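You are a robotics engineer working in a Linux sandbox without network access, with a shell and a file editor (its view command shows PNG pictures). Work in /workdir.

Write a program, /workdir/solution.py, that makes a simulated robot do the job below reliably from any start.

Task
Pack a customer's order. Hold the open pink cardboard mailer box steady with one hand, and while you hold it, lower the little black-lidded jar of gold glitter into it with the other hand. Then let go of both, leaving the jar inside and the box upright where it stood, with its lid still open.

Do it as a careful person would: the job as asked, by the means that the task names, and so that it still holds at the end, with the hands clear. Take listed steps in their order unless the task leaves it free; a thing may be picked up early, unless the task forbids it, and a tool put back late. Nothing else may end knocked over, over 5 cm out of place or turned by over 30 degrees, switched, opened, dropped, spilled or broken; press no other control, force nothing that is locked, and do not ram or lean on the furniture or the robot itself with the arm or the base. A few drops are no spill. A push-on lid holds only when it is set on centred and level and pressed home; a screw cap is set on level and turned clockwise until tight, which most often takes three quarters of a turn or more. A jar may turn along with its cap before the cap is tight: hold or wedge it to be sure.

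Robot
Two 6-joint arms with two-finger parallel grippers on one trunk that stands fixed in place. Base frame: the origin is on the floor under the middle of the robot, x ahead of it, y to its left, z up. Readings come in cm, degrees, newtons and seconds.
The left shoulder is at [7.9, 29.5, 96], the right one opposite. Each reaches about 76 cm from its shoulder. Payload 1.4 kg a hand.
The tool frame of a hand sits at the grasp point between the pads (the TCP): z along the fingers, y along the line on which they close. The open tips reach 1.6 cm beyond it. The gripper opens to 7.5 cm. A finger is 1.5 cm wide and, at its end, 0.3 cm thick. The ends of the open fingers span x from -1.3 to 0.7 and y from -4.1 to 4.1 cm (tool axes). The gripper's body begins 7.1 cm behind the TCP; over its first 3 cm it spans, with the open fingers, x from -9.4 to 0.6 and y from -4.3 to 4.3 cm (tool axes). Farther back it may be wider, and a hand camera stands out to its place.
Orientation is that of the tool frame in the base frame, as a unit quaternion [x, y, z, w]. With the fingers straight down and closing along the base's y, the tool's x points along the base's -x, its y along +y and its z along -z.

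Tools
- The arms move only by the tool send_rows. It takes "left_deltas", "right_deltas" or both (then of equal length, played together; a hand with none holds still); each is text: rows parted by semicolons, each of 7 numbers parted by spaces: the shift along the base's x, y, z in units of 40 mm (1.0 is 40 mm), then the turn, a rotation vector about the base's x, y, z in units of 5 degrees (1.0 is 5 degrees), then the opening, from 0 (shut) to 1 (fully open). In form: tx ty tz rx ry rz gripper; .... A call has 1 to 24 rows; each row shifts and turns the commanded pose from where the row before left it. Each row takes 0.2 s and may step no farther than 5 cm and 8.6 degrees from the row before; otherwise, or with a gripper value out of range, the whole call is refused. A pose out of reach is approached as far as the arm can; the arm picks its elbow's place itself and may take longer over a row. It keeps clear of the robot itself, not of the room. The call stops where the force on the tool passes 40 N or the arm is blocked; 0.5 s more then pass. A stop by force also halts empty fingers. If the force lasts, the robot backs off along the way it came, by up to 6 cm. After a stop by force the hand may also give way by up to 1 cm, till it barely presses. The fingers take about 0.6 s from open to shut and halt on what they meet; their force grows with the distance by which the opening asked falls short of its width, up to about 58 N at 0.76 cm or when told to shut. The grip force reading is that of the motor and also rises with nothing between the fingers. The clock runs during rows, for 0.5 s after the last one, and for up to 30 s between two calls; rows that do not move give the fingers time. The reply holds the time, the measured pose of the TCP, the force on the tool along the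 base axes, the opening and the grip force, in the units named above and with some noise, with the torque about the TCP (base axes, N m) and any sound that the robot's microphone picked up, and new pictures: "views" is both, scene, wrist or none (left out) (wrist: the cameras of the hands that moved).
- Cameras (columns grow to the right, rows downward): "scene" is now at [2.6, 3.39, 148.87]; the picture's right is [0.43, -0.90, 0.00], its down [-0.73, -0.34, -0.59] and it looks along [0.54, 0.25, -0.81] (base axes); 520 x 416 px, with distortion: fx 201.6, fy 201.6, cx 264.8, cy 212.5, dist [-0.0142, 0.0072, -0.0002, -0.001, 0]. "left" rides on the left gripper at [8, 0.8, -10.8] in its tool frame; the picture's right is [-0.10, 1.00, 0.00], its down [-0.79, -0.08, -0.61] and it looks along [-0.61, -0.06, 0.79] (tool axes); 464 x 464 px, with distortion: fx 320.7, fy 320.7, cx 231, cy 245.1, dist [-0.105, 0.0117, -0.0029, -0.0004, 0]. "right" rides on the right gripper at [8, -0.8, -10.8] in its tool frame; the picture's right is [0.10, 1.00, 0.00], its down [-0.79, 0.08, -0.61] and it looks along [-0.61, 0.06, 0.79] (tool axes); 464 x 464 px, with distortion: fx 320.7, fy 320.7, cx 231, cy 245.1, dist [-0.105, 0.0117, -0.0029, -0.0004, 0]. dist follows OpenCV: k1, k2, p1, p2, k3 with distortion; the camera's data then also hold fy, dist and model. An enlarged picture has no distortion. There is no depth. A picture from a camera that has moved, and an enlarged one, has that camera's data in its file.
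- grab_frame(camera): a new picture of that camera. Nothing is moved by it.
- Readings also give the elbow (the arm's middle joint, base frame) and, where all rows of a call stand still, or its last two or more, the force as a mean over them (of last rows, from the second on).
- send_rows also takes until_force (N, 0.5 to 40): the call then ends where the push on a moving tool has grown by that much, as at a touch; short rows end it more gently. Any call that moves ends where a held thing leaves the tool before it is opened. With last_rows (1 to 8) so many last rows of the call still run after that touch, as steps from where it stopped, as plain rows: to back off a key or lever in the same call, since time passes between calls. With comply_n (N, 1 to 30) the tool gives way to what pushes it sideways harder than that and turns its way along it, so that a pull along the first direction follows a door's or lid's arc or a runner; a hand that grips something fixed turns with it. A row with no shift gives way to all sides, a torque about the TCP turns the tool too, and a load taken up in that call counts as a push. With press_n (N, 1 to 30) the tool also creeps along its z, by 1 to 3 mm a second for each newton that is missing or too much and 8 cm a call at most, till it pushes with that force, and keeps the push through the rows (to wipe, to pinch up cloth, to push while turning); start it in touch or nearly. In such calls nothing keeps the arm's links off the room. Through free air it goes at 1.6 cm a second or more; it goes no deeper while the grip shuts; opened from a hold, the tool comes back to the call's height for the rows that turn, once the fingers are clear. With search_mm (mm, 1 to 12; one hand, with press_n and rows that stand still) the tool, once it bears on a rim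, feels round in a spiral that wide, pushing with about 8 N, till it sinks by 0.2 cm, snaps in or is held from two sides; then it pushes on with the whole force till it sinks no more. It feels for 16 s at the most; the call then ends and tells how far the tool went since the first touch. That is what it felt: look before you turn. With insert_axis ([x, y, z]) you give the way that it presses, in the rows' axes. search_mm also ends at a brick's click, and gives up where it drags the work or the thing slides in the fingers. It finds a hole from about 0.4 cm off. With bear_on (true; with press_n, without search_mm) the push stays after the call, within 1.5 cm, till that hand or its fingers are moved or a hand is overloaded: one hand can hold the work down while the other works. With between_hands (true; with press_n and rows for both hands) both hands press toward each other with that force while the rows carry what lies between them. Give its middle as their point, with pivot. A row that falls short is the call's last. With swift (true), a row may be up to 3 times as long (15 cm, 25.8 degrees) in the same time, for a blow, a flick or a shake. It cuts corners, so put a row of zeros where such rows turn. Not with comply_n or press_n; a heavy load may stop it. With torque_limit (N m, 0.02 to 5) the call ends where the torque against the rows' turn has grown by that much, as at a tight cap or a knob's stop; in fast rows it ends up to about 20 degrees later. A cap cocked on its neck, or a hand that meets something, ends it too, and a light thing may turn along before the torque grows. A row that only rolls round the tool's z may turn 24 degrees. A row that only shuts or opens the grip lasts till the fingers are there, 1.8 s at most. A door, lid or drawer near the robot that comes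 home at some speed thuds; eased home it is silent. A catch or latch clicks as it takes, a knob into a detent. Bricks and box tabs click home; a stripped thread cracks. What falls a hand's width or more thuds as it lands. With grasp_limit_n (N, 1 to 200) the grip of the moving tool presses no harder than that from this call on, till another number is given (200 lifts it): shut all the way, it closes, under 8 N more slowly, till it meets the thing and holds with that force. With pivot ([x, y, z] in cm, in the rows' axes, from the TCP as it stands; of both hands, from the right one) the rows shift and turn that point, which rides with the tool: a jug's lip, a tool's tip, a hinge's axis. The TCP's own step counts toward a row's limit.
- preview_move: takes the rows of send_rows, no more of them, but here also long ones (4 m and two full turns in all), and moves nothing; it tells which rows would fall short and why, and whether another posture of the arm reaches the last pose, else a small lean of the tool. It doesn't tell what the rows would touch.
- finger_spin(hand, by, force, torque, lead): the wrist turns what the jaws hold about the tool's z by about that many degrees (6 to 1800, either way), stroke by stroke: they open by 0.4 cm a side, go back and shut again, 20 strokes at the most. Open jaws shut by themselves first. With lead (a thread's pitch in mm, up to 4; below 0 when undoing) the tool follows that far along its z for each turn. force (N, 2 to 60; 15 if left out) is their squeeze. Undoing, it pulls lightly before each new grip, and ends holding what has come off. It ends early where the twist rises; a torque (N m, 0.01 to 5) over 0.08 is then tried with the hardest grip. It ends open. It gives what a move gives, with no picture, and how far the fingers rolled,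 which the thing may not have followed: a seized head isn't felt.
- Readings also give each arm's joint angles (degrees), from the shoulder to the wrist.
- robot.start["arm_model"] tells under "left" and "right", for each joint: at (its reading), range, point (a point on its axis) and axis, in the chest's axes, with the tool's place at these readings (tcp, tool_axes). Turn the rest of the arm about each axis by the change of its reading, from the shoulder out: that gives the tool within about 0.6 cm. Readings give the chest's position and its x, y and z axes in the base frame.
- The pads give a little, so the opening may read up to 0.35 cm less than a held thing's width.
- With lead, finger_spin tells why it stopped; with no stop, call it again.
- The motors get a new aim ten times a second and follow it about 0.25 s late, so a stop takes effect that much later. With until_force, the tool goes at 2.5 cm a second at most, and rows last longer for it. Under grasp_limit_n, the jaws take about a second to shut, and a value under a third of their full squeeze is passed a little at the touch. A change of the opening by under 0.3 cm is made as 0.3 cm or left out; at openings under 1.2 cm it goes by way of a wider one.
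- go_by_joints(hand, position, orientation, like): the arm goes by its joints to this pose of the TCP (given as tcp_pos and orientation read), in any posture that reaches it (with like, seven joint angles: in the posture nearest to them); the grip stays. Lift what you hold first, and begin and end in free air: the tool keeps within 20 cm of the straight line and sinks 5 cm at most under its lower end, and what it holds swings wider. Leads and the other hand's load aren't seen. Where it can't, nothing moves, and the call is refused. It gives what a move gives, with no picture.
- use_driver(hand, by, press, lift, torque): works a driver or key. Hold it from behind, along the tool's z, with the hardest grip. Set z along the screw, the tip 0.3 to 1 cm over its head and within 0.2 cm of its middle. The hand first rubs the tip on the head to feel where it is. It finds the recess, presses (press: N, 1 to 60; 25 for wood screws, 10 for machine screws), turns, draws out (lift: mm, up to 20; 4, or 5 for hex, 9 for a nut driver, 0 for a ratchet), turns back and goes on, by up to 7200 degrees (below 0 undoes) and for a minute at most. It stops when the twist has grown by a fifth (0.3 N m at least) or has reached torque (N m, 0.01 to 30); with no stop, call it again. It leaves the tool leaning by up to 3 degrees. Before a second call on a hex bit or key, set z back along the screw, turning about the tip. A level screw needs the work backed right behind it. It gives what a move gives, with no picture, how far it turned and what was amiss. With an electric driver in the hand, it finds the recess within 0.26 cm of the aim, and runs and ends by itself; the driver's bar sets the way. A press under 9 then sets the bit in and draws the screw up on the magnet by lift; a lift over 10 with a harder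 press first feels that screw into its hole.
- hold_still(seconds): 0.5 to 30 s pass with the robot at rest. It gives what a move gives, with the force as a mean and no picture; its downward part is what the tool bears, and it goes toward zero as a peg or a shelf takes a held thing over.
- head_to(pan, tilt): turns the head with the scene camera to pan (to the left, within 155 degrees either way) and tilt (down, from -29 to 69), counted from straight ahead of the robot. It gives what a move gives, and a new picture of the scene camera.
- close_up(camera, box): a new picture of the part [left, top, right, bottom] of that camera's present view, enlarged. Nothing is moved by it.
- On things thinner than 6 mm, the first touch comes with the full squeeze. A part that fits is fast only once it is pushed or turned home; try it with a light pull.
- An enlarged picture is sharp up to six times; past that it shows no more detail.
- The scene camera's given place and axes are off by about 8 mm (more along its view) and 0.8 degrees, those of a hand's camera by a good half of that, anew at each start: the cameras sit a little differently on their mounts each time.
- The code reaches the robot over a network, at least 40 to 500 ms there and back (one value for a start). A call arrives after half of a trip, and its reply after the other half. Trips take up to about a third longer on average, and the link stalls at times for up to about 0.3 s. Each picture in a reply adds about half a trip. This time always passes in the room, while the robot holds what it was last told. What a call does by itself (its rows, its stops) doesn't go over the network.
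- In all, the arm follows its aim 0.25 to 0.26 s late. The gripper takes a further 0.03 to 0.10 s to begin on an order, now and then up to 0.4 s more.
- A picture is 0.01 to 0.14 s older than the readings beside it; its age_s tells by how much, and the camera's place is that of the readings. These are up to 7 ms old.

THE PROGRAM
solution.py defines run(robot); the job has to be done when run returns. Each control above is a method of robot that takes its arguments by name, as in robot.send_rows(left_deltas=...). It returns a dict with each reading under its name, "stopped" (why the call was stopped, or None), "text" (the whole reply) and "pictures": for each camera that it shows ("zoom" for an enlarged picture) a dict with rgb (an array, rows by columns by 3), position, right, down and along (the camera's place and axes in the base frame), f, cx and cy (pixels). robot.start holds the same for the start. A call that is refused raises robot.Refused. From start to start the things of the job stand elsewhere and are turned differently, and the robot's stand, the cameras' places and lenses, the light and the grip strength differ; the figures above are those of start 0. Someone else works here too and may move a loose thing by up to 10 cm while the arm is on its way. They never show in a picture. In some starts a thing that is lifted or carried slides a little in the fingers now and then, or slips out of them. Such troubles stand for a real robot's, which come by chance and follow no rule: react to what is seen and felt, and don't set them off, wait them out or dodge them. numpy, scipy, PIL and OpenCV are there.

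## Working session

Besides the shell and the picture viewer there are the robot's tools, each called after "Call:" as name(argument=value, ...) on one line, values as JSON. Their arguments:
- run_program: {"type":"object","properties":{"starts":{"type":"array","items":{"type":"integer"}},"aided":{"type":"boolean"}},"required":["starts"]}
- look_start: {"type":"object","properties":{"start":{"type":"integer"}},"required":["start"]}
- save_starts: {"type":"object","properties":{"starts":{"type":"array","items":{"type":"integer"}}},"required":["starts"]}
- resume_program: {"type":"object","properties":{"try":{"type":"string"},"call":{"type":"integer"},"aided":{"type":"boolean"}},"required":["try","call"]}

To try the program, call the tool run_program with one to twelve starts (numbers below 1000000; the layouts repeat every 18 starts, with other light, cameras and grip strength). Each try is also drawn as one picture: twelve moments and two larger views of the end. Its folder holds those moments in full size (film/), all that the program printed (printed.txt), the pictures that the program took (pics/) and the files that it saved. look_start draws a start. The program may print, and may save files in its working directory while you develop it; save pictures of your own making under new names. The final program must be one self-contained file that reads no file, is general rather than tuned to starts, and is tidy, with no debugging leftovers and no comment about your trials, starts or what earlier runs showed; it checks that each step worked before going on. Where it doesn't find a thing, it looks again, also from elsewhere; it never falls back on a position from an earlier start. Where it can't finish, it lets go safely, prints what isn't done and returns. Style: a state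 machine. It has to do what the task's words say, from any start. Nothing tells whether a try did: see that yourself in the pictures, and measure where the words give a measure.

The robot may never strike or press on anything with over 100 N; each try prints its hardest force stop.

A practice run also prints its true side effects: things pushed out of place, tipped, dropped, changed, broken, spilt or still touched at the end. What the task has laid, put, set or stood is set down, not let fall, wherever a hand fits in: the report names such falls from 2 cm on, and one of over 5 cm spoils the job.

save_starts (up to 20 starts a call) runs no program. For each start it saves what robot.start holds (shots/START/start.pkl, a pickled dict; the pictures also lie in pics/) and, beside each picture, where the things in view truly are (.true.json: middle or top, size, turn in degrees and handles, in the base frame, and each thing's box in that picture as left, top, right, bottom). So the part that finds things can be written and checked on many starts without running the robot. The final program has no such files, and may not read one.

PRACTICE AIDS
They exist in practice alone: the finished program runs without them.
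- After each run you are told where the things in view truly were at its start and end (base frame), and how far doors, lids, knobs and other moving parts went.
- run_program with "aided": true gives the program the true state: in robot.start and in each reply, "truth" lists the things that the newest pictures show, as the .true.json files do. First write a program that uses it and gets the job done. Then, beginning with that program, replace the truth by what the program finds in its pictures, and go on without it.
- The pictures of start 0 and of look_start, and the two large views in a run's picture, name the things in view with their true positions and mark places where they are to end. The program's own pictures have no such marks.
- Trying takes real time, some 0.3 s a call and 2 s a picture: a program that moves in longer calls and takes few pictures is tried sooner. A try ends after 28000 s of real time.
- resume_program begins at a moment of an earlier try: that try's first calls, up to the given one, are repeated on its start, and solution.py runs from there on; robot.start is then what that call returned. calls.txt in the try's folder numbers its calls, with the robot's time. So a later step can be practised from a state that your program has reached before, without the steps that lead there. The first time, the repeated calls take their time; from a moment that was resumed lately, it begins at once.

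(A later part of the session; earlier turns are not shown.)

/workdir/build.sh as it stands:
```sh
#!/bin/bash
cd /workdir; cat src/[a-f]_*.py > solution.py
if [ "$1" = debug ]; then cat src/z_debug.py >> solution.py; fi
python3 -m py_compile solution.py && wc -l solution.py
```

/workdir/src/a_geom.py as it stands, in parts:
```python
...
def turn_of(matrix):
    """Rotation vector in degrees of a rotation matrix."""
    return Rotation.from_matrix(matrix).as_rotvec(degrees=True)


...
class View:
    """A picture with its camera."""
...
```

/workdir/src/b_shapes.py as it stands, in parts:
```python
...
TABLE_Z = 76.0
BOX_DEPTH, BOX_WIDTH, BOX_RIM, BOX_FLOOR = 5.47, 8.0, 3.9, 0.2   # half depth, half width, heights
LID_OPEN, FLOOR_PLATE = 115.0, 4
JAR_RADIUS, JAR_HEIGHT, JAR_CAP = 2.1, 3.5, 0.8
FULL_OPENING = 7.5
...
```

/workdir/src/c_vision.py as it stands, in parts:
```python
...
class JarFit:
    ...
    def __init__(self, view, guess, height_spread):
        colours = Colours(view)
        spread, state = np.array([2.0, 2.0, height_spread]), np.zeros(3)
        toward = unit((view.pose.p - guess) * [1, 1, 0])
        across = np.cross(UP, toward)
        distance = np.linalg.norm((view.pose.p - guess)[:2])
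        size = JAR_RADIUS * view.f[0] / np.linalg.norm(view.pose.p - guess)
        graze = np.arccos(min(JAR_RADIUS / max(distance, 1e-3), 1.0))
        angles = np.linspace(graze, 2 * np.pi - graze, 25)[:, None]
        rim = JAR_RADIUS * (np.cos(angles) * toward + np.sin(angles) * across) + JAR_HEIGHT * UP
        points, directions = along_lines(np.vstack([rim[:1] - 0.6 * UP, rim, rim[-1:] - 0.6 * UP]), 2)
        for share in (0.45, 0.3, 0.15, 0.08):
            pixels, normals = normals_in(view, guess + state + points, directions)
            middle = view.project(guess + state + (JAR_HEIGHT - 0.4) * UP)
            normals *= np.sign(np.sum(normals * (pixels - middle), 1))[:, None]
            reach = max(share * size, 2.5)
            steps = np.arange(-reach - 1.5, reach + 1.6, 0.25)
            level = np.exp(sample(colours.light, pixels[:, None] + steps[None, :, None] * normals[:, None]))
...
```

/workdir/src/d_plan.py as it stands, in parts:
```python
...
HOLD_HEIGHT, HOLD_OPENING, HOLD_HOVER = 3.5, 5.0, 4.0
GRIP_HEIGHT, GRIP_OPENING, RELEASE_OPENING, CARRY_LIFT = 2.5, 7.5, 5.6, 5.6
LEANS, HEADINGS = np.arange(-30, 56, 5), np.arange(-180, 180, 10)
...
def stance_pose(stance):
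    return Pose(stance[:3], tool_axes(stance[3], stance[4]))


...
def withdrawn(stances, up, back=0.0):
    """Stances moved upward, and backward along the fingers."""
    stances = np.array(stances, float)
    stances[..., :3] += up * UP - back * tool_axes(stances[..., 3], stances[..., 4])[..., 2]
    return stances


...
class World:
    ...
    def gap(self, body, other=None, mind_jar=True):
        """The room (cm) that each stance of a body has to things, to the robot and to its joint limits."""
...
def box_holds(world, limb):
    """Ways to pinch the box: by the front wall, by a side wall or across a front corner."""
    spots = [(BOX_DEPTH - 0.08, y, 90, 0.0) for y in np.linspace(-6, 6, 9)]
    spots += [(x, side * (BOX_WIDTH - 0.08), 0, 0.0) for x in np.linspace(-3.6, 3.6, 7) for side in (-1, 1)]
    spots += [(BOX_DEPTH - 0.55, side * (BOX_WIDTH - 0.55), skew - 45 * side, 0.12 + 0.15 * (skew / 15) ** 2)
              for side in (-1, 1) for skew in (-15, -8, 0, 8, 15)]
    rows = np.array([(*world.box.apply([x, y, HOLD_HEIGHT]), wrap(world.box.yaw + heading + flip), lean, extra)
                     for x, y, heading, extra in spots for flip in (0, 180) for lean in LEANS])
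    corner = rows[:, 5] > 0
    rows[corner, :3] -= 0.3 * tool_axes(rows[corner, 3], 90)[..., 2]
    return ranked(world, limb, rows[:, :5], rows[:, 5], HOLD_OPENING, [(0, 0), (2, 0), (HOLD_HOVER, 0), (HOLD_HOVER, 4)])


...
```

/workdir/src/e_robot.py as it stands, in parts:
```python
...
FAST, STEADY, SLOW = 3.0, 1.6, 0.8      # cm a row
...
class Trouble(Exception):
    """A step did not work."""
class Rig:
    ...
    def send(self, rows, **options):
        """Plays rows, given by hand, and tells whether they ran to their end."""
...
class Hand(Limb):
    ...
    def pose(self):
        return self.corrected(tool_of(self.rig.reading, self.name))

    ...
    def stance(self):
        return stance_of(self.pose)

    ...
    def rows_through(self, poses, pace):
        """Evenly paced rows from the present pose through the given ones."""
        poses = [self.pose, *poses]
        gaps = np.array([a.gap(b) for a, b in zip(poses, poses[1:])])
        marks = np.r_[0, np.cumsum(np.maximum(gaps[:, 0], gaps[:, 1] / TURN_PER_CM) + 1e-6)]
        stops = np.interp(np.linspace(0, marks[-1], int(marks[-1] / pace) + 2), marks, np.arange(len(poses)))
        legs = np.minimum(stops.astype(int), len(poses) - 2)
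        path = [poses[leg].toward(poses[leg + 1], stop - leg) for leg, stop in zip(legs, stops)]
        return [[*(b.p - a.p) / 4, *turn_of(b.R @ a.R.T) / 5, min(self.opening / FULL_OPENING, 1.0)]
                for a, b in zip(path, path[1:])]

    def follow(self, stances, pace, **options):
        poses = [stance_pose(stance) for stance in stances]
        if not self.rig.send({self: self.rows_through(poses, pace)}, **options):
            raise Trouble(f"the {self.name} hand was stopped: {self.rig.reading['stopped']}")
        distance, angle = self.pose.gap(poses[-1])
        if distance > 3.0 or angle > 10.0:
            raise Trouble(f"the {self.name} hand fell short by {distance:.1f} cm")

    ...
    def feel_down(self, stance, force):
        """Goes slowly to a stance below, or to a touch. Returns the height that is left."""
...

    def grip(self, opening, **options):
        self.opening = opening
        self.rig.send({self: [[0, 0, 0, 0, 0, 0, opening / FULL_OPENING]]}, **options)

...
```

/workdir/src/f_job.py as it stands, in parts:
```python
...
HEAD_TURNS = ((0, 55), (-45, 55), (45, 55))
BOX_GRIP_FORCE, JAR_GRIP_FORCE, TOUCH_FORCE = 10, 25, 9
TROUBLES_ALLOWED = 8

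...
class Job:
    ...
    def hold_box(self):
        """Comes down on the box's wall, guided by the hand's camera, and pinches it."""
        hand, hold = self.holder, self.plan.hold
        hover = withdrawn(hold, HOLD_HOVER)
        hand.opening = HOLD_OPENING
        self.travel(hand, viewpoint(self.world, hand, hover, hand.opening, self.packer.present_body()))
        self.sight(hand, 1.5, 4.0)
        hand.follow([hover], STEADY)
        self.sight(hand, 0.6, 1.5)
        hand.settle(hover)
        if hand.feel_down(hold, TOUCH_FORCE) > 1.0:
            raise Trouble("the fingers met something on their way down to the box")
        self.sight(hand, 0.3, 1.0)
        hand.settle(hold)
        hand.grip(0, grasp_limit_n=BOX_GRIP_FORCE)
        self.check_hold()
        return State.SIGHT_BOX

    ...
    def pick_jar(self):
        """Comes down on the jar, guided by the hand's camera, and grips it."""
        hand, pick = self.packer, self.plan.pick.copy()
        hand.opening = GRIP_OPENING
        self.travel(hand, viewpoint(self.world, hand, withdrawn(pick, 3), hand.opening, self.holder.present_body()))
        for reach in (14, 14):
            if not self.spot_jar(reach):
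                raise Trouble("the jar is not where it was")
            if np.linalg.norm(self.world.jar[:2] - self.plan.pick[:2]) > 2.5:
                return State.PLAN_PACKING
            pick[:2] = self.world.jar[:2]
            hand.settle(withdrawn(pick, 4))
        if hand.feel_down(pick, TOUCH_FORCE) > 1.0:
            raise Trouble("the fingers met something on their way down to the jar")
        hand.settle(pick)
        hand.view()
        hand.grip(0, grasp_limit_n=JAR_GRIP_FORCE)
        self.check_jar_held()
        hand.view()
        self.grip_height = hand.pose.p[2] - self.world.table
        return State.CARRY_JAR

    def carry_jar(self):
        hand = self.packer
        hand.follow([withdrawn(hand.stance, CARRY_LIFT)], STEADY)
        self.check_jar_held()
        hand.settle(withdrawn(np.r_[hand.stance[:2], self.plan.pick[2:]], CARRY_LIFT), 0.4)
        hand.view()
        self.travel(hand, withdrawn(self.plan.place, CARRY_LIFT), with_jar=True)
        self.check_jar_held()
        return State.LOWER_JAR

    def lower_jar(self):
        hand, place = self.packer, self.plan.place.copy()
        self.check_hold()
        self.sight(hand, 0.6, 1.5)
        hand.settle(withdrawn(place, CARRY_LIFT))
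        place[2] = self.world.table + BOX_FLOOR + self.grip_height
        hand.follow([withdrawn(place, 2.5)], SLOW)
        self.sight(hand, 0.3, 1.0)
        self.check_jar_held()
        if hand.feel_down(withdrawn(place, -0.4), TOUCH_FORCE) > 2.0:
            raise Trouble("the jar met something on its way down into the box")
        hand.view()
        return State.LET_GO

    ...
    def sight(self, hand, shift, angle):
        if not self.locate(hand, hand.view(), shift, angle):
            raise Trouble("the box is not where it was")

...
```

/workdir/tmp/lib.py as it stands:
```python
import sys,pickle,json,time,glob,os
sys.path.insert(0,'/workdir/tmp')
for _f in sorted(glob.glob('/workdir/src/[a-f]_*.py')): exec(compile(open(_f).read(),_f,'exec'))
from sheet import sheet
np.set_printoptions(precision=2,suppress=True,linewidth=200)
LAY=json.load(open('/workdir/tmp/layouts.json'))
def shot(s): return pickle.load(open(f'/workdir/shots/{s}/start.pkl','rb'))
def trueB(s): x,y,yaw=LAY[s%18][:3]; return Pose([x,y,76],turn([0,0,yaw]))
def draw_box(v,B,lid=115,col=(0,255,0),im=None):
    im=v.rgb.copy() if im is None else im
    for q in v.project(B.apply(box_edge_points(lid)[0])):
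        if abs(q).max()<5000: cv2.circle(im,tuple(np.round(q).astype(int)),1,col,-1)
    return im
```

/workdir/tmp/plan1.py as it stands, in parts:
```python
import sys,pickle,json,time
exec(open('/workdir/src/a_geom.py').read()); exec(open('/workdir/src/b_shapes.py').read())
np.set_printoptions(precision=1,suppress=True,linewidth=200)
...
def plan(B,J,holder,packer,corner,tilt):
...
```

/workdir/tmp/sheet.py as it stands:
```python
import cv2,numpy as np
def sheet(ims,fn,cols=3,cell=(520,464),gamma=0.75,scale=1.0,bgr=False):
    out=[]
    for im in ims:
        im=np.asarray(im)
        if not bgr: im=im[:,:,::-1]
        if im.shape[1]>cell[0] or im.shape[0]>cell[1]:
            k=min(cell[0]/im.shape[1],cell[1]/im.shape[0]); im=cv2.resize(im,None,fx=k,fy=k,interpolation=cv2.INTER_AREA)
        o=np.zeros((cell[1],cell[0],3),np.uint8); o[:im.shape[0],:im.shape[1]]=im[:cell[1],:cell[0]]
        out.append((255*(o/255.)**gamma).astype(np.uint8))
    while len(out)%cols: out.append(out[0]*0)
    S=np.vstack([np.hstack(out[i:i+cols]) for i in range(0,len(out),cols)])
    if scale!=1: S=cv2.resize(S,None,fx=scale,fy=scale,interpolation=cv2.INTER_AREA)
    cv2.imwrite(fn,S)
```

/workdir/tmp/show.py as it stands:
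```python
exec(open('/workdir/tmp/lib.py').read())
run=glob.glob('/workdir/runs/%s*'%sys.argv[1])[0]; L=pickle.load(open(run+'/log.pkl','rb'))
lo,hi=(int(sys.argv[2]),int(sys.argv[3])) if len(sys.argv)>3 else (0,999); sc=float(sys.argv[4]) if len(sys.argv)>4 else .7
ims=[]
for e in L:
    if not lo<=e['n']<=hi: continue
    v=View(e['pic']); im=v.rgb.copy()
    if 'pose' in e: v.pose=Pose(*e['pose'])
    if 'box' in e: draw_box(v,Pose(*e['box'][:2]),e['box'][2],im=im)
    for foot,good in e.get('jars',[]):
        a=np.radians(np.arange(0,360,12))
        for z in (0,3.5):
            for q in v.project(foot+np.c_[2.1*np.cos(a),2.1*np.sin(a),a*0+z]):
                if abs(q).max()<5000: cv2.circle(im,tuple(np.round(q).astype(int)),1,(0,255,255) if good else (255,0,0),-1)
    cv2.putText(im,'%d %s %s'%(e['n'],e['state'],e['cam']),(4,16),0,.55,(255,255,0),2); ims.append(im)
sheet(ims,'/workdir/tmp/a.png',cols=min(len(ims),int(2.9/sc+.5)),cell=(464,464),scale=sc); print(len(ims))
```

```bash
cd /workdir && sed -n '/^SIGHT/,$p' runs/007_start0/trace.txt; head -28 runs/007_start3/trace.txt; python3 tmp/show.py 007_start0 16 60
```

```text
SIGHT_BOX 23s truth box [38.0, 15.0, 78.1] -172.0/0 jar [49.0, -8.0, 77.6]/0
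  route gap 4.3 to [ 38.21   5.05  93.95 100.    35.  ]
  #16 27.4s r n=18 d=[13.17 50.9  -5.89] r=[ 16.5 -19.1 123. ]  -> [39.36  6.73 94.34] w=7.50 g=0 F=[-8. -6. -2.] 
  fit r True ov 0.96 ed 116 db 0.12 d [ 0.09 -0.42 -0.54] [0.8 6.7 1.4] bias [-0.83 -1.9  -0.15] [2.4 3.4 2.7] cam [-0.23  0.22 -0.05] 0.87 at [-0.49 10.03 17.53]
PLAN_PACKING 27s truth box [38.0, 15.0, 78.1] -172.0/0 jar [49.0, -8.0, 77.6]/0
  plan 0.22 left hold [ 1.3  -7.86  3.43] [ 8.51 30.13] pick [ 47.75  -8.7   78.59 100.    35.  ] place [-0.   4.6  2.7] [100.  35.]
PICK_JAR 27s truth box [38.0, 15.0, 78.1] -172.0/0 jar [49.0, -8.0, 77.6]/0
  route gap 4.1 to [ 48.54 -13.22  91.14 100.    35.  ]
  #18 30.4s r n=8 d=[  9.93 -17.63  -2.5 ] r=[-1.4 -6.4 -0.7]  -> [ 48.86 -10.61  91.93] w=7.50 g=0 F=[-10.  -2.  -2.] 
  jar True [48.35 -9.94 75.45] from [47.75 -8.7  76.09] sh 1.00 dk 1.05 g 0.56 db 0.19
  #20 34.0s r n=13 d=[ 0.23  3.   -9.29] r=[ 0.5 -0.1 -0.7]  -> [49.47 -7.75 83.07] w=7.50 g=0 F=[-6. -2.  2.] 
  #21 34.9s r n=1 d=[-0.38  0.13 -0.43] r=[-0.2  0.4 -0.2]  -> [49.07 -7.59 82.37] w=7.50 g=0 F=[ 3.  0. -0.] 
  #22 35.7s r n=1 d=[ 0.02 -0.03  0.27] r=[-0.1 -0.2  0.2]  -> [48.82 -7.69 82.36] w=7.50 g=0 F=[-6. -1. -0.] 
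  jar True [48.38 -9.08 76.18] from [48.35 -9.94 76.1 ] sh 1.00 dk 1.00 g 0.57 db 0.14
  #24 37.1s r n=2 d=[0.31 0.93 0.36] r=[ 0.1 -0.8 -0.1]  -> [49.05 -6.73 82.82] w=7.50 g=0 F=[ 1. -2. -0.] 
  #25 39.4s r n=6 d=[ 0.07 -0.03 -4.1 ] r=[-0.1  0.1 -0.1] {'until_force': 9} -> [49.44 -6.61 79.31] w=7.50 g=0 F=[2. 0. 2.] 
  #26 40.2s r n=1 d=[-0.31 -0.15 -0.59] r=[-0.2  0.8 -0.1]  -> [49.05 -6.74 78.42] w=7.50 g=0 F=[1. 1. 1.] 
  #27 41.0s r n=1 d=[ 0.08 -0.02  0.3 ] r=[ 0.  -0.1 -0.1]  -> [49.01 -6.86 78.45] w=7.50 g=0 F=[-2. -1. -0.] 
  #28 41.9s r n=1 d=[0.12 0.1  0.27] r=[ 0.1 -0.2 -0. ]  -> [49.16 -6.77 78.58] w=7.50 g=0 F=[4. 2. 1.] 
  #30 45.3s r n=1 d=[0. 0. 0.] r=[0. 0. 0.] {'grasp_limit_n': 25} -> [49.  -6.8 78.5] w=4.02 g=22 F=[-2.  0. -0.] 
CARRY_JAR 45s truth box [38.0, 15.0, 78.0] -172.0/0 jar [48.9, -8.0, 77.6]/0
  #32 46.9s r n=4 d=[0.  0.  5.6] r=[ 0.1 -0.6  0. ]  -> [48.79 -6.93 83.04] w=4.02 g=22 F=[ 4.  1. -4.] 
  #33 47.9s r n=2 d=[0.   0.   1.28] r=[ 0.7 -1.   0. ]  -> [48.89 -6.96 84.48] w=4.02 g=22 F=[ 2.  0. -2.] 
  route gap 2.4 to [ 37.45   9.68  84.4  100.    35.  ]
  #35 52.4s r n=16 d=[-10.69  18.96   0.05] r=[0.3 0.2 0.1]  -> [38.18 11.8  85.61] w=4.02 g=22 F=[-7. -7. -0.] 
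LOWER_JAR 52s truth box [38.0, 15.0, 78.0] -172.0/0 jar [38.6, 9.9, 84.0]/2
  fit l True ov 0.99 ed 16 db 0.60 d [ 0.   -0.03  0.02] [0.4 0.1 0.1] bias [-1.26 -0.62  0.28] [-1.9 -0.3 -1.5] cam [-0.44  0.04  0.7 ] 0.82 at [ 1.28 -7.86  3.45]
  fit r True ov 0.97 ed 128 db 0.05 d [-0.1  -0.35 -0.99] [-0.5 -0.7  0.7] bias [-0.74 -2.32 -0.13] [-3.6  1.3  5.5] cam [-0.21  0.21 -0.08] 0.91 at [0.09 5.18 8.4 ]
  #38 53.8s r n=1 d=[ 0.11  0.56 -0.1 ] r=[-0.2  1.5 -1.1]  -> [38.66 12.49 85.49] w=4.02 g=22 F=[-7. -7.  1.] 
  #39 54.6s r n=1 d=[-0.37 -0.13  0.02] r=[-0.2  0.6  0.5]  -> [38.32 12.36 85.44] w=4.02 g=22 F=[-3. -3. -1.] 
  #40 56.2s r n=5 d=[-0.03 -0.   -3.25] r=[ 0.1 -0.1  0.2]  -> [38.35 12.52 82.87] w=4.02 g=22 F=[ 1. -1.  2.] 
  fit r True ov 0.94 ed 117 db 0.03 d [ 0.03 -0.02  0.05] [-0.2  0.   0.3] bias [-0.84 -2.67 -1.11] [-3.5  1.9  4.5] cam [-0.21  0.21 -0.08] 0.91 at [-0.17  4.52  5.63]
  #42 58.6s r n=5 d=[-0.09 -0.14 -3.64] r=[ 0.2 -0.  -0.1] {'until_force': 9} -> [38.33 12.68 79.58] w=4.02 g=22 F=[1. 1. 3.] 
LET_GO 59s truth box [38.0, 15.0, 78.0] -172.0/0 jar [38.8, 10.7, 78.0]/1
  #44 59.6s r n=1 d=[0. 0. 0.] r=[0. 0. 0.]  -> [38.27 12.58 79.35] w=5.62 g=0 F=[0. 0. 2.] 
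  #46 61.8s r n=7 d=[0.   0.   5.31] r=[-0.1  0.6  0. ]  -> [37.82 12.14 82.71] w=5.62 g=0 F=[ 4.  4. -4.] 
  #47 64.1s r n=8 d=[ 1.28 -4.13 11.46] r=[ 1.7 -1.4 -0.1]  -> [39.07  8.24 94.22] w=5.62 g=0 F=[ 2.  2. -0.] 
  #49 65.3s l n=1 d=[0. 0. 0.] r=[0. 0. 0.]  -> [35.65 22.47 79.24] w=4.98 g=0 F=[-1.  1.  0.] 
  #50 67.1s l n=6 d=[0.   0.   4.08] r=[0.1 0.  0. ]  -> [35.25 22.6  82.68] w=4.98 g=0 F=[ 0.  0. -2.] 
  #51 69.2s l n=7 d=[-3.59 -0.73 10.55] r=[-0.1 -1.2  0.1]  -> [31.81 21.89 93.24] w=4.98 g=0 F=[ 3. -0. -2.] 
CHECK 69s truth box [38.0, 15.0, 78.0] -172.0/0 jar [38.8, 10.7, 78.0]/0
  route gap 5.2 to [ 26. -44. 100. -20.  10.]
  #52 73.4s r n=18 d=[-12.28 -49.54   6.8 ] r=[ -13.6   16.1 -120.3]  -> [ 27.09 -41.11 102.07] w=7.50 g=0 F=[-2.  3. -1.] 
  route gap 5.5 to [ 26.  44. 100.  20.  10.]
  #53 75.9s l n=9 d=[-4.57 22.76  6.46] r=[-4.8 19.8 11.5]  -> [ 27.22  44.46 100.09] w=7.47 g=0 F=[-4. -5. -4.] 
  scene box (array([36.78, 14.21, 76.06]), np.float64(-171.7), np.float64(115.4), np.float64(0.99), 239)
END 77s truth box [38.0, 15.0, 78.0] -172.0/0 jar [38.8, 10.7, 78.0]/0
SURVEY 0s truth box [50.6, 14.1, 78.0] -56.0/0 jar [59.0, -13.0, 77.6]/0
  #1 3.0s r n=12 d=[ -0.12 -35.86   0.84] r=[ -1.7  -9.7 -20.2]  -> [ 25.69 -43.89  99.89] w=7.49 g=0 F=[-3.  3. -4.] 
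  #2 5.6s l n=9 d=[-2.57 26.57  0.9 ] r=[ 1.2 -9.8 20.1]  -> [25.67 43.9  99.97] w=7.49 g=0 F=[-3. -4. -4.] 
  scene box (array([51.39, 12.96, 76.35]), np.float64(-54.8), np.float64(116.6), np.float64(0.99), 158)
  jar True [ 60.34 -14.08  76.34] from [ 59.89 -13.54  76.35] sh 1.00 dk 1.28 g 0.55 db 0.13
  fit l True ov 0.99 ed 125 db 0.50 d [ 0.81 -1.37  0.65] [-0.7 -0.4  0.4] bias [0. 0. 0.] [0. 0. 0.] cam [ 0.58  0.35 -1.33] 0.82 at [-15.21 -16.21  23.4 ]
  fit r True ov 0.99 ed 77 db 1.69 d [ 1.03 -0.85 -0.34] [-0.6 -1.4  0.7] bias [0. 0. 0.] [0. 0. 0.] cam [ 0.5  -0.05 -0.93] 0.80 at [  3.98 -32.46  22.48]
PLAN_ALL 7s truth box [50.6, 14.1, 78.0] -56.0/0 jar [59.0, -13.0, 77.6]/0
  plan 0.83 left hold [4.66 7.6  3.5 ] [-84.82  45.  ] pick [ 60.34 -14.08  78.84  30.    30.  ] place [-0.  -4.6  2.7] [30. 30.]
HOLD_BOX 7s truth box [50.6, 14.1, 78.0] -56.0/0 jar [59.0, -13.0, 77.6]/0
  route gap 3.1 to [ 59.99  16.72  89.26 -84.82  53.  ]
  #6 13.6s l n=18 d=[ 33.52 -25.81 -11.36] r=[ -21.6  -27.5 -105.3]  -> [59.57 18.56 89.03] w=4.99 g=0 F=[-14.  -1.   0.] 
  fit l True ov 0.98 ed 70 db 0.37 d [ 0.12  0.67 -0.46] [-0.8 -1.8 -0.5] bias [ 0.81 -1.37  0.65] [ 0.7 -0.4 -0.4] cam [ 0.58  0.35 -1.33] 0.82 at [ 1.34 10.31 12.95]
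  #8 15.7s l n=5 d=[-0.22 -4.32 -5.36] r=[8.6 2.5 0.3]  -> [59.38 13.88 83.82] w=4.99 g=0 F=[-8.  1. -0.] 
  fit l True ov 0.99 ed 70 db 0.18 d [ 0.   -0.24  0.15] [0.7 0.2 0.1] bias [ 0.93 -0.71  0.18] [ 0.  -1.4  1.3] cam [ 0.58  0.35 -1.33] 0.82 at [5.19 7.25 7.85]
  #10 17.0s l n=1 d=[-0.03  0.61 -0.31] r=[0.7 0.  0.9]  -> [59.21 14.4  82.77] w=4.99 g=0 F=[14. -2. -0.] 
  #11 17.9s l n=1 d=[0.14 0.09 0.74] r=[-0.2 -0.6 -0.1]  -> [59.04 14.4  82.82] w=4.99 g=0 F=[-2.  0. -2.] 
  #12 18.8s l n=1 d=[0.31 0.09 0.69] r=[-0.6 -1.   0. ]  -> [59.25 14.47 83.25] w=4.99 g=0 F=[-10.   0.  -3.] 
  #13 20.1s l n=5 d=[ 0.1   0.02 -3.74] r=[-0.4 -0.3 -0.1] {'until_force': 9} -> [59.43 14.5  83.32] w=4.99 g=0 F=[-3.  0. -1.] stopped in row 2 (left hand): the force on the tool changed by as much as was asked; the commanded pose now lies on the row's line, as far along as the tool got
  TROUBLE the fingers met something on their way down to the box
RECOVER 20s truth box [50.6, 14.1, 78.0] -56.0/0 jar [59.0, -13.0, 77.6]/0
  #14 21.0s r n=1 d=[0. 0. 0.] r=[0. 0. 0.]  -> [ 25.77 -43.95  99.95] w=7.49 g=0 F=[-0. -0.  0.] 
  #15 21.9s l n=1 d=[0. 0. 0.] r=[0. 0. 0.]  -> [59.5  14.47 83.6 ] w=6.40 g=0 F=[-5.  1. -0.] 
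  #16 22.8s l n=1 d=[0. 0. 0.] r=[-0.   0.3  0. ]  -> [59.5  14.47 83.6 ] w=6.40 g=0 F=[-6. -0. -1.] 
  #17 24.3s l n=4 d=[-0.29  3.17  5.42] r=[-8.  -0.4 -0. ]  -> [58.91 17.62 87.86] w=6.40 g=0 F=[-7. -1. -3.] 
SURVEY 24s truth box [50.6, 14.1, 78.0] -56.0/0 jar [59.0, -13.0, 77.6]/0
  route gap 2.9 to [ 26.  44. 100.  20.  10.]
  #18 29.2s l n=20 d=[-33.84  27.33  11.81] r=[ 22.3  29.3 104.7]  -> [ 25.73  45.16 100.53] w=7.49 g=0 F=[4. 1. 1.] 
14
```

View /workdir/tmp/a.png

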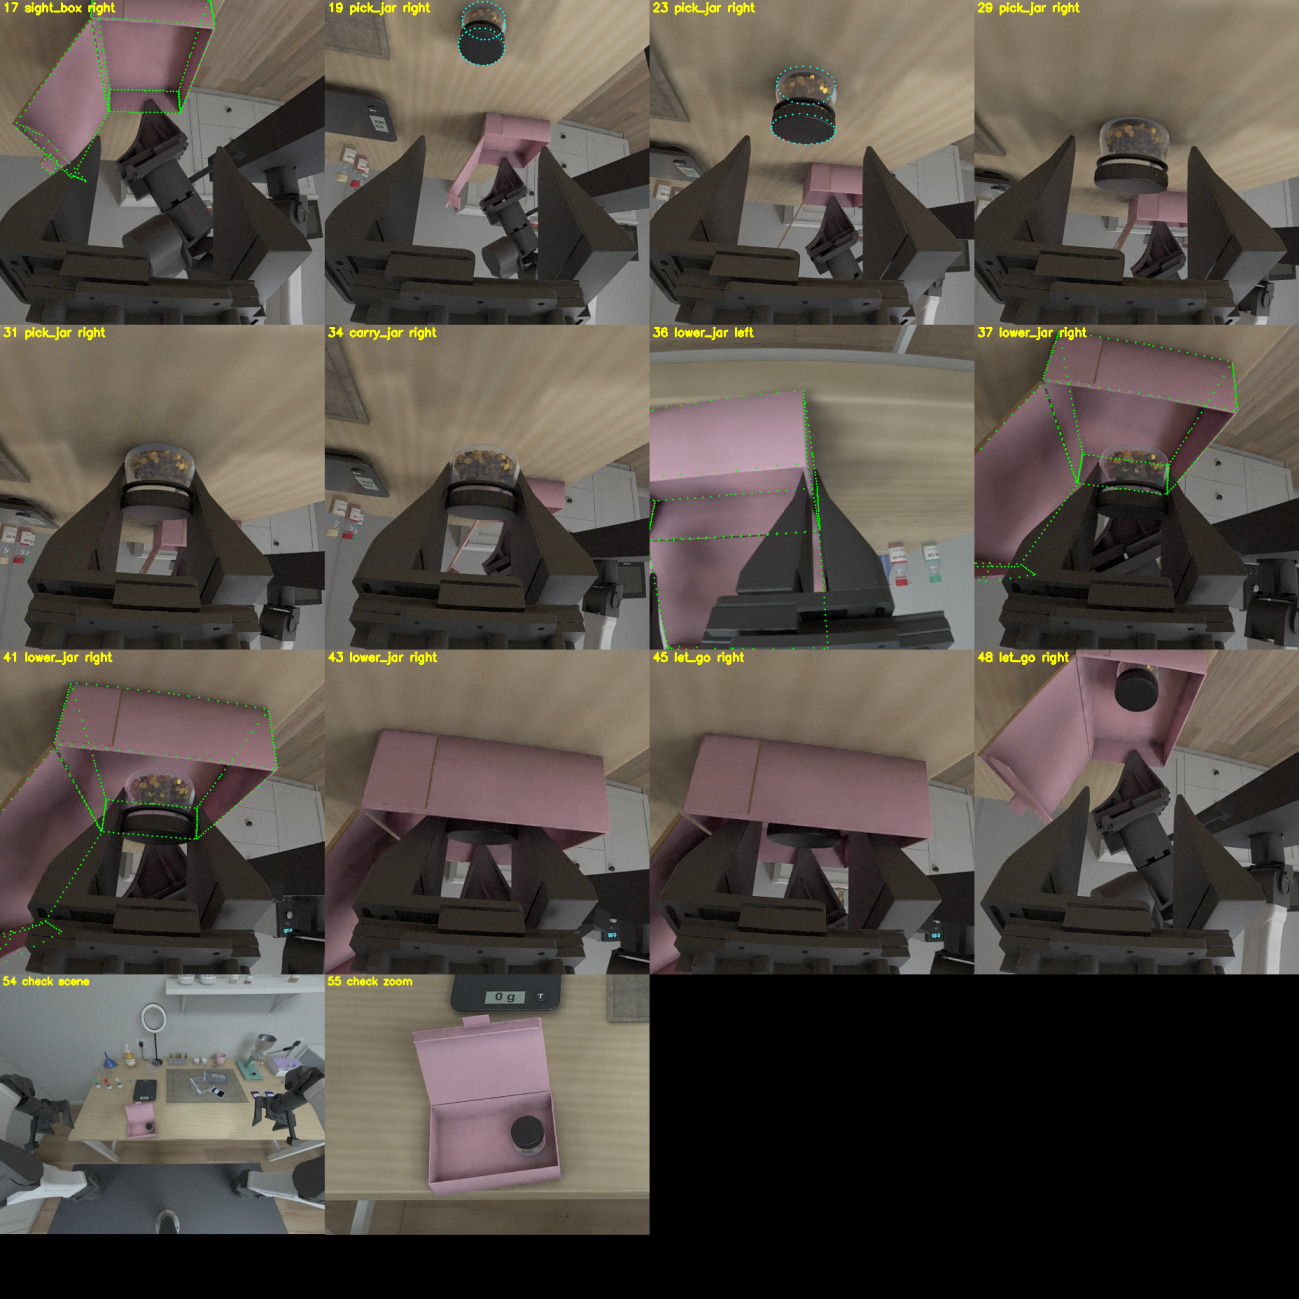

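```bash
cd /workdir && cat > tmp/t11.py <<'EOF'
exec(open('/workdir/tmp/lib.py').read())
L=pickle.load(open('/workdir/runs/007_start0/log.pkl','rb')); ims=[]
for e in L:
    if e['n'] in (19,23,29,34,41,48):
        v=View(e['pic']); c={19:(224,50),23:(222,150),29:(226,222),34:(226,222),41:(226,222),48:(232,50)}[e['n']]
        x,y=c[0]-65,max(c[1]-65,0); ims.append(cv2.resize(v.rgb[y:y+130,x:x+130],None,fx=4,fy=4,interpolation=cv2.INTER_CUBIC)[::-1,::-1])
sheet(ims,'tmp/a.png',cols=3,cell=(520,520),gamma=.55)
EOF
python3 tmp/t11.py
```

```text
(no output)
```

View /workdir/tmp/a.png

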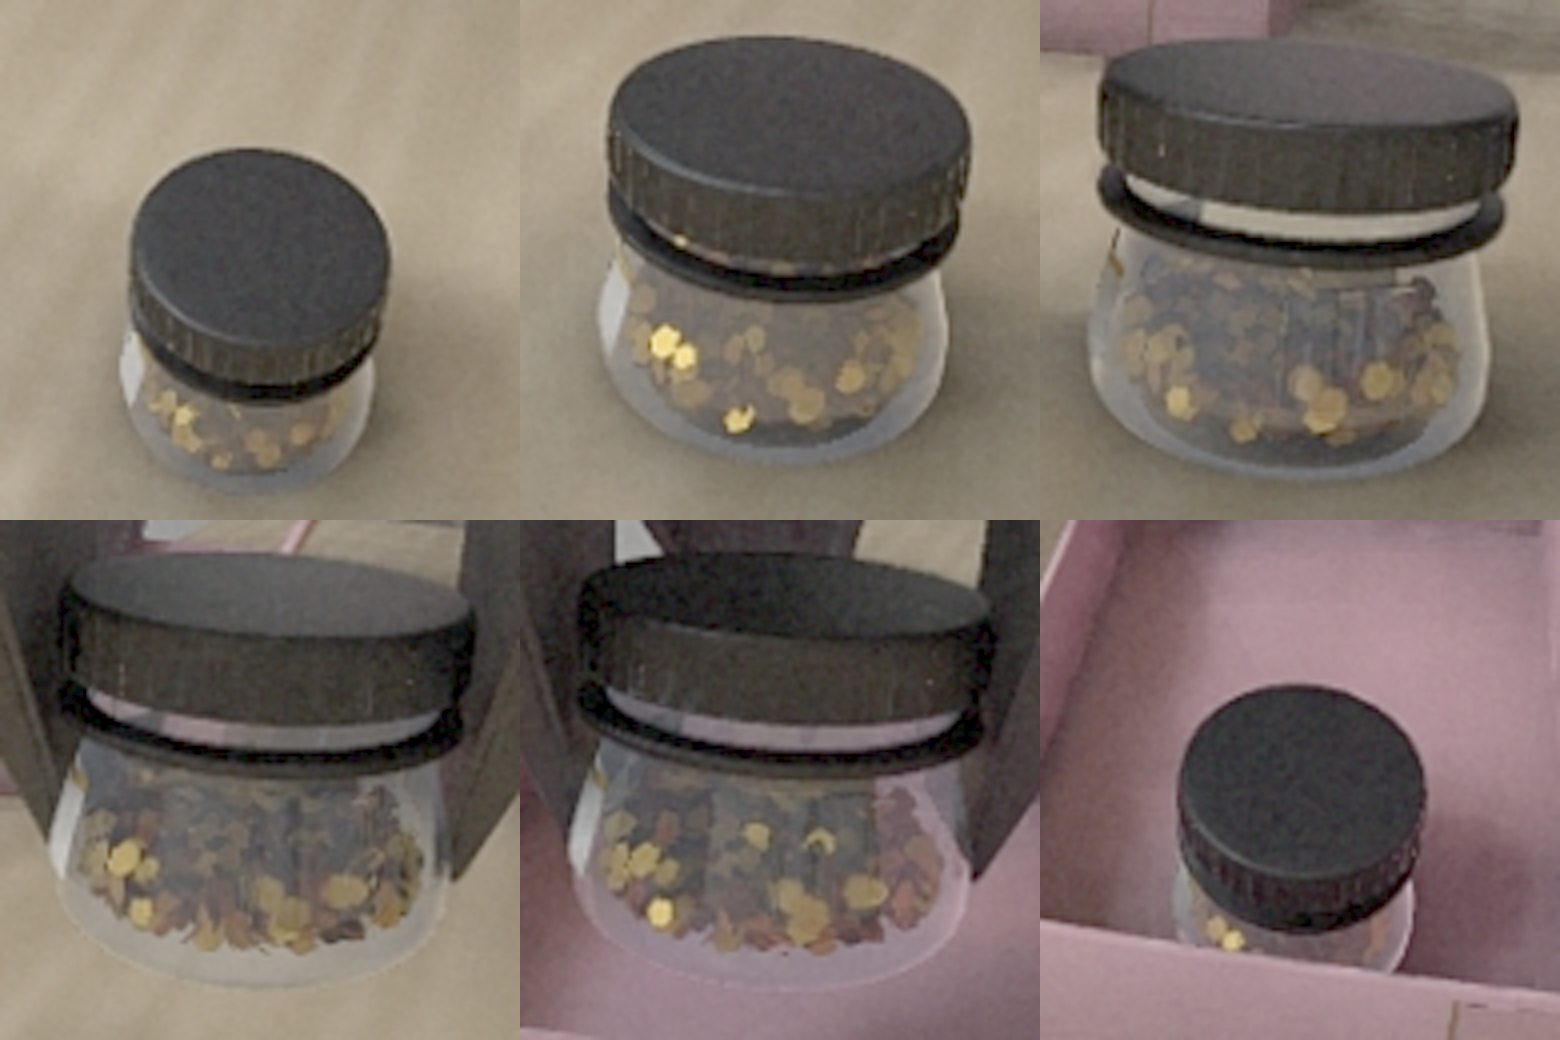

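```bash
cd /workdir && python3 - <<'EOF'
p='/workdir/src/b_shapes.py'; s=open(p).read()
s=s.replace("5.47, 8.0, 3.9, 0.2 ","5.47, 8.0, 3.9, 0.35 ").replace("JAR_RADIUS, JAR_HEIGHT, JAR_CAP = 2.1, 3.5, 0.8","JAR_RADIUS, JAR_HEIGHT, CAP_RADIUS = 2.1, 3.5, 1.97")
open(p,'w').write(s)
p='/workdir/src/c_vision.py'; s=open(p).read()
s=s.replace("rim = JAR_RADIUS * (np.cos(angles)","rim = CAP_RADIUS * (np.cos(angles)")
open(p,'w').write(s)
p='/workdir/src/d_plan.py'; s=open(p).read()
s=s.replace("BOX_DEPTH - 0.08","BOX_DEPTH - 0.14").replace("BOX_WIDTH - 0.08","BOX_WIDTH - 0.14").replace("= 2.5, 7.5, 5.6, 5.6","= 2.3, 7.5, 5.6, 5.6")
open(p,'w').write(s)
p='/workdir/src/e_robot.py'; s=open(p).read()
a=s.index("    def follow("); b=s.index("    def grip(")
s=s[:a]+'''    def still(self):
        return [0, 0, 0, 0, 0, 0, min(self.opening / FULL_OPENING, 1.0)]

    def follow(self, stances, pace):
        """Moves through the stances and comes to rest."""
        poses = [stance_pose(stance) for stance in stances]
        if not self.rig.send({self: self.rows_through(poses, pace) + [self.still()] * 2}):
            raise Trouble(f"the {self.name} hand was stopped: {self.rig.reading['stopped']}")
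        distance, angle = self.pose.gap(poses[-1])
        if distance > 3.5 or angle > 10.0:
            raise Trouble(f"the {self.name} hand fell short by {distance:.1f} cm")

    def settle(self, stance, across=0.25, height=0.3):
        """Takes out what the soft joints leave of the way to a stance. Returns the distance left."""
        for _ in range(3):
            miss, angle = stance[:3] - self.pose.p, self.pose.gap(stance_pose(stance))[1]
            if np.linalg.norm(miss[:2]) < across and abs(miss[2]) < height and angle < 1.5:
                break
            self.follow([stance], SLOW)
        return np.linalg.norm(stance[:3] - self.pose.p)

    def sink_to_touch(self, lowest):
        """Sinks in small steps until the hand no longer follows them; tells whether that came about."""
        while self.pose.p[2] > lowest:
            before = self.pose.p[2]
            step = [0, 0, -0.3 / 4, *self.still()[3:]]
            if not self.rig.send({self: [step] * 2 + [self.still()]}) or before - self.pose.p[2] < 0.2:
                return True
        return False

'''+s[b:]
s=s.replace("*turn_of(b.R @ a.R.T) / 5, min(self.opening / FULL_OPENING, 1.0)]","*turn_of(b.R @ a.R.T) / 5, self.still()[6]]")
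s=s.replace("self.rig.send({self: [[0, 0, 0, 0, 0, 0, opening / FULL_OPENING]]}, **options)","self.rig.send({self: [self.still()]}, **options)")
open(p,'w').write(s)
p='/workdir/src/f_job.py'; s=open(p).read()
s=s.replace('''        hand.settle(hover)
        if hand.feel_down(hold, TOUCH_FORCE) > 1.0:
            raise Trouble("the fingers met something on their way down to the box")
        self.sight(hand, 0.3, 1.0)
        hand.settle(hold)
''','''        hand.settle(hover, height=0.8)
        hand.follow([hold], SLOW)
        self.sight(hand, 0.3, 1.0)
        if hand.settle(hold) > 0.8:
            raise Trouble("the fingers met something on their way down to the box")
''')
s=s.replace('''            hand.settle(withdrawn(pick, 4))
        if hand.feel_down(pick, TOUCH_FORCE) > 1.0:
            raise Trouble("the fingers met something on their way down to the jar")
        hand.settle(pick)
''','''            hand.settle(withdrawn(pick, 4), height=0.8)
        hand.follow([pick], SLOW)
        if hand.settle(pick) > 0.8:
            raise Trouble("the fingers met something on their way down to the jar")
''')
s=s.replace("self.plan.pick[2:]], CARRY_LIFT), 0.4)","self.plan.pick[2:]], CARRY_LIFT), 1.0, 0.4)")
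s=s.replace("        hand.settle(withdrawn(place, CARRY_LIFT))\n","        hand.settle(withdrawn(place, CARRY_LIFT), height=0.8)\n")
s=s.replace('''        if hand.feel_down(withdrawn(place, -0.4), TOUCH_FORCE) > 2.0:
''','''        hand.follow([withdrawn(place, 0.6)], SLOW)
        if not hand.sink_to_touch(place[2] - 1.5) or hand.pose.p[2] - place[2] > 2.0:
''')
s=s.replace("BOX_GRIP_FORCE, JAR_GRIP_FORCE, TOUCH_FORCE = 10, 25, 9","BOX_GRIP_FORCE, JAR_GRIP_FORCE = 10, 25").replace("TROUBLES_ALLOWED = 8","TROUBLES_ALLOWED = 3")
open(p,'w').write(s)
EOF
./build.sh debug
```

```text
1194 solution.py
```

Call:
run_program(starts=[1,2,3,4,5,6], aided=true)

```text
start 1: the program ran to its end; ended at 92 s after 57 calls; force stops 0; side effects: none; picture: runs/008_start1/film.png
truly, at the start (base frame, cm): mailer box middle [45.9, 10.2, 78.0], turned 145.0 degrees; glitter jar middle [54.0, -8.0, 77.6], turned -90.0 degrees; mailer lid middle [52.5, 5.6, 85.9], turned to 115.0 degrees (shut 0.0, open 115.0); lid middle [54.0, -8.0, 79.1], turned -90.0 degrees
truly, at the end (base frame, cm): mailer box middle [45.8, 10.3, 78.0], turned 144.0 degrees; glitter jar middle [44.0, 7.9, 78.0], turned -142.0 degrees; lid middle [44.0, 7.9, 79.5], turned -142.0 degrees
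truly, parts that move: mailer lid turns from 0 (shut) to 115 (open) degrees: 115 at the start, 115 to 115 on the way, 115 at the end; kitchen scale tare button slides from 0 (shut) to 2 (open) mm: -0 at the start, -0 to -0 on the way, -0 at the end; blue pouch zip turns from 0 (shut) to 70 (open) degrees: -0 at the start, -0 to -0 on the way, -0 at the end
Done.

start 2: the program ran to its end; ended at 80 s after 51 calls; force stops 0; side effects: none; picture: runs/008_start2/film.png
truly, at the start (base frame, cm): mailer box middle [42.2, 13.4, 78.0], turned -113.0 degrees; glitter jar middle [49.0, -8.0, 77.6], turned -90.0 degrees; mailer lid middle [45.3, 20.8, 85.9], turned to 115.0 degrees (shut 0.0, open 115.0); lid middle [49.0, -8.0, 79.1], turned -90.0 degrees; kitchen scale tare button middle [62.4, 10.5, 77.9], slid to -0.0 (shut 0.0, open 0.2); kitchen scale middle [71.0, 16.0, 76.9], turned -90.0 degrees
truly, at the end (base frame, cm): mailer box middle [41.9, 14.4, 78.0], turned -106.0 degrees; glitter jar middle [44.4, 12.1, 78.0], turned -91.0 degrees; mailer lid middle [44.2, 22.1, 85.9], turned to 115.0 degrees (shut 0.0, open 115.0); lid middle [44.4, 12.1, 79.5], turned -91.0 degrees
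truly, parts that move: mailer lid turns from 0 (shut) to 115 (open) degrees: 115 at the start, 114.3 to 115 on the way, 115 at the end; kitchen scale tare button slides from 0 (shut) to 2 (open) mm: -0 at the start, -0 to -0 on the way, -0 at the end; blue pouch zip turns from 0 (shut) to 70 (open) degrees: -0 at the start, -0 to -0 on the way, -0 at the end
Done.

start 3: the program ran to its end; ended at 92 s after 53 calls; force stops 0; side effects: none; picture: runs/008_start3/film.png
truly, at the start (base frame, cm): mailer box middle [50.6, 14.1, 78.0], turned -56.0 degrees; glitter jar middle [59.0, -13.0, 77.6], turned -90.0 degrees; mailer lid middle [46.0, 20.8, 85.9], turned to 115.0 degrees (shut 0.0, open 115.0); lid middle [59.0, -13.0, 79.1], turned -90.0 degrees
truly, at the end (base frame, cm): mailer box middle [50.7, 14.2, 78.0], turned -57.0 degrees; glitter jar middle [47.7, 12.4, 78.0], turned -90.0 degrees; mailer lid middle [46.3, 20.9, 85.9], turned to 114.5 degrees (shut 0.0, open 115.0); lid middle [47.7, 12.4, 79.5], turned -90.0 degrees
truly, parts that move: mailer lid turns from 0 (shut) to 115 (open) degrees: 115 at the start, 114.5 to 115 on the way, 114.5 at the end; kitchen scale tare button slides from 0 (shut) to 2 (open) mm: -0 at the start, -0 to -0 on the way, -0 at the end; blue pouch zip turns from 0 (shut) to 70 (open) degrees: -0 at the start, -0 to -0 on the way, -0 at the end
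Done.

start 4: the program ran to its end; ended at 94 s after 56 calls; force stops 0; side effects: none; picture: runs/008_start4/film.png
truly, at the start (base frame, cm): mailer box middle [44.6, 13.9, 78.0], turned 21.0 degrees; glitter jar middle [54.0, -8.0, 77.6], turned -90.0 degrees; mailer lid middle [37.0, 11.0, 85.9], turned to 115.0 degrees (shut 0.0, open 115.0); lid middle [54.0, -8.0, 79.1], turned -90.0 degrees; kitchen scale tare button middle [67.4, 10.5, 77.9], slid to -0.0 (shut 0.0, open 0.2)
truly, at the end (base frame, cm): mailer box middle [44.5, 13.9, 78.0], turned 21.0 degrees; glitter jar middle [45.8, 11.3, 78.0], turned -80.0 degrees; mailer lid middle [36.9, 11.0, 85.9], turned to 115.0 degrees (shut 0.0, open 115.0); lid middle [45.8, 11.3, 79.5], turned -80.0 degrees
truly, parts that move: mailer lid turns from 0 (shut) to 115 (open) degrees: 115 at the start, 114.9 to 115 on the way, 115 at the end; kitchen scale tare button slides from 0 (shut) to 2 (open) mm: -0 at the start, -0 to -0 on the way, -0 at the end; blue pouch zip turns from 0 (shut) to 70 (open) degrees: -0 at the start, -0 to -0 on the way, -0 at the end
Done.

start 5: the program ran to its end; ended at 84 s after 54 calls; force stops 0; side effects: none; picture: runs/008_start5/film.png
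truly, at the start (base frame, cm): mailer box middle [43.2, 10.8, 78.0], turned 171.0 degrees; glitter jar middle [54.0, -3.0, 77.6], turned -90.0 degrees; mailer lid middle [51.2, 9.6, 85.9], turned to 115.0 degrees (shut 0.0, open 115.0); lid middle [54.0, -3.0, 79.1], turned -90.0 degrees; kitchen scale tare button middle [67.4, 15.5, 77.9], slid to -0.0 (shut 0.0, open 0.2)
truly, at the end (base frame, cm): mailer box middle [43.2, 10.8, 78.0], turned 171.0 degrees; glitter jar middle [42.9, 8.4, 78.0], turned -96.0 degrees; lid middle [42.9, 8.4, 79.5], turned -96.0 degrees
truly, parts that move: mailer lid turns from 0 (shut) to 115 (open) degrees: 115 at the start, 115 to 115 on the way, 115 at the end; kitchen scale tare button slides from 0 (shut) to 2 (open) mm: -0 at the start, -0 to -0 on the way, -0 at the end; blue pouch zip turns from 0 (shut) to 70 (open) degrees: -0 at the start, -0 to -0 on the way, -0 at the end
Done.

start 6: the program ran to its end; ended at 109 s after 55 calls; force stops 0; side effects: none; picture: runs/008_start6/film.png
truly, at the start (base frame, cm): mailer box middle [53.5, 20.2, 78.0], turned 156.0 degrees; glitter jar middle [54.0, -8.0, 77.6], turned -90.0 degrees; lid middle [54.0, -8.0, 79.1], turned -90.0 degrees; mailer lid middle [60.9, 16.9, 85.9], turned to 115.0 degrees (shut 0.0, open 115.0)
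truly, at the end (base frame, cm): mailer box middle [53.4, 20.3, 78.0], turned 156.0 degrees; glitter jar middle [52.3, 17.5, 78.0], turned -90.0 degrees; lid middle [52.3, 17.5, 79.5], turned -90.0 degrees
truly, parts that move: mailer lid turns from 0 (shut) to 115 (open) degrees: 115 at the start, 115 to 115 on the way, 115 at the end; kitchen scale tare button slides from 0 (shut) to 2 (open) mm: -0 at the start, -0 to -0 on the way, -0 at the end; blue pouch zip turns from 0 (shut) to 70 (open) degrees: -0 at the start, -0 to -0 on the way, -0 at the end
Done.
```

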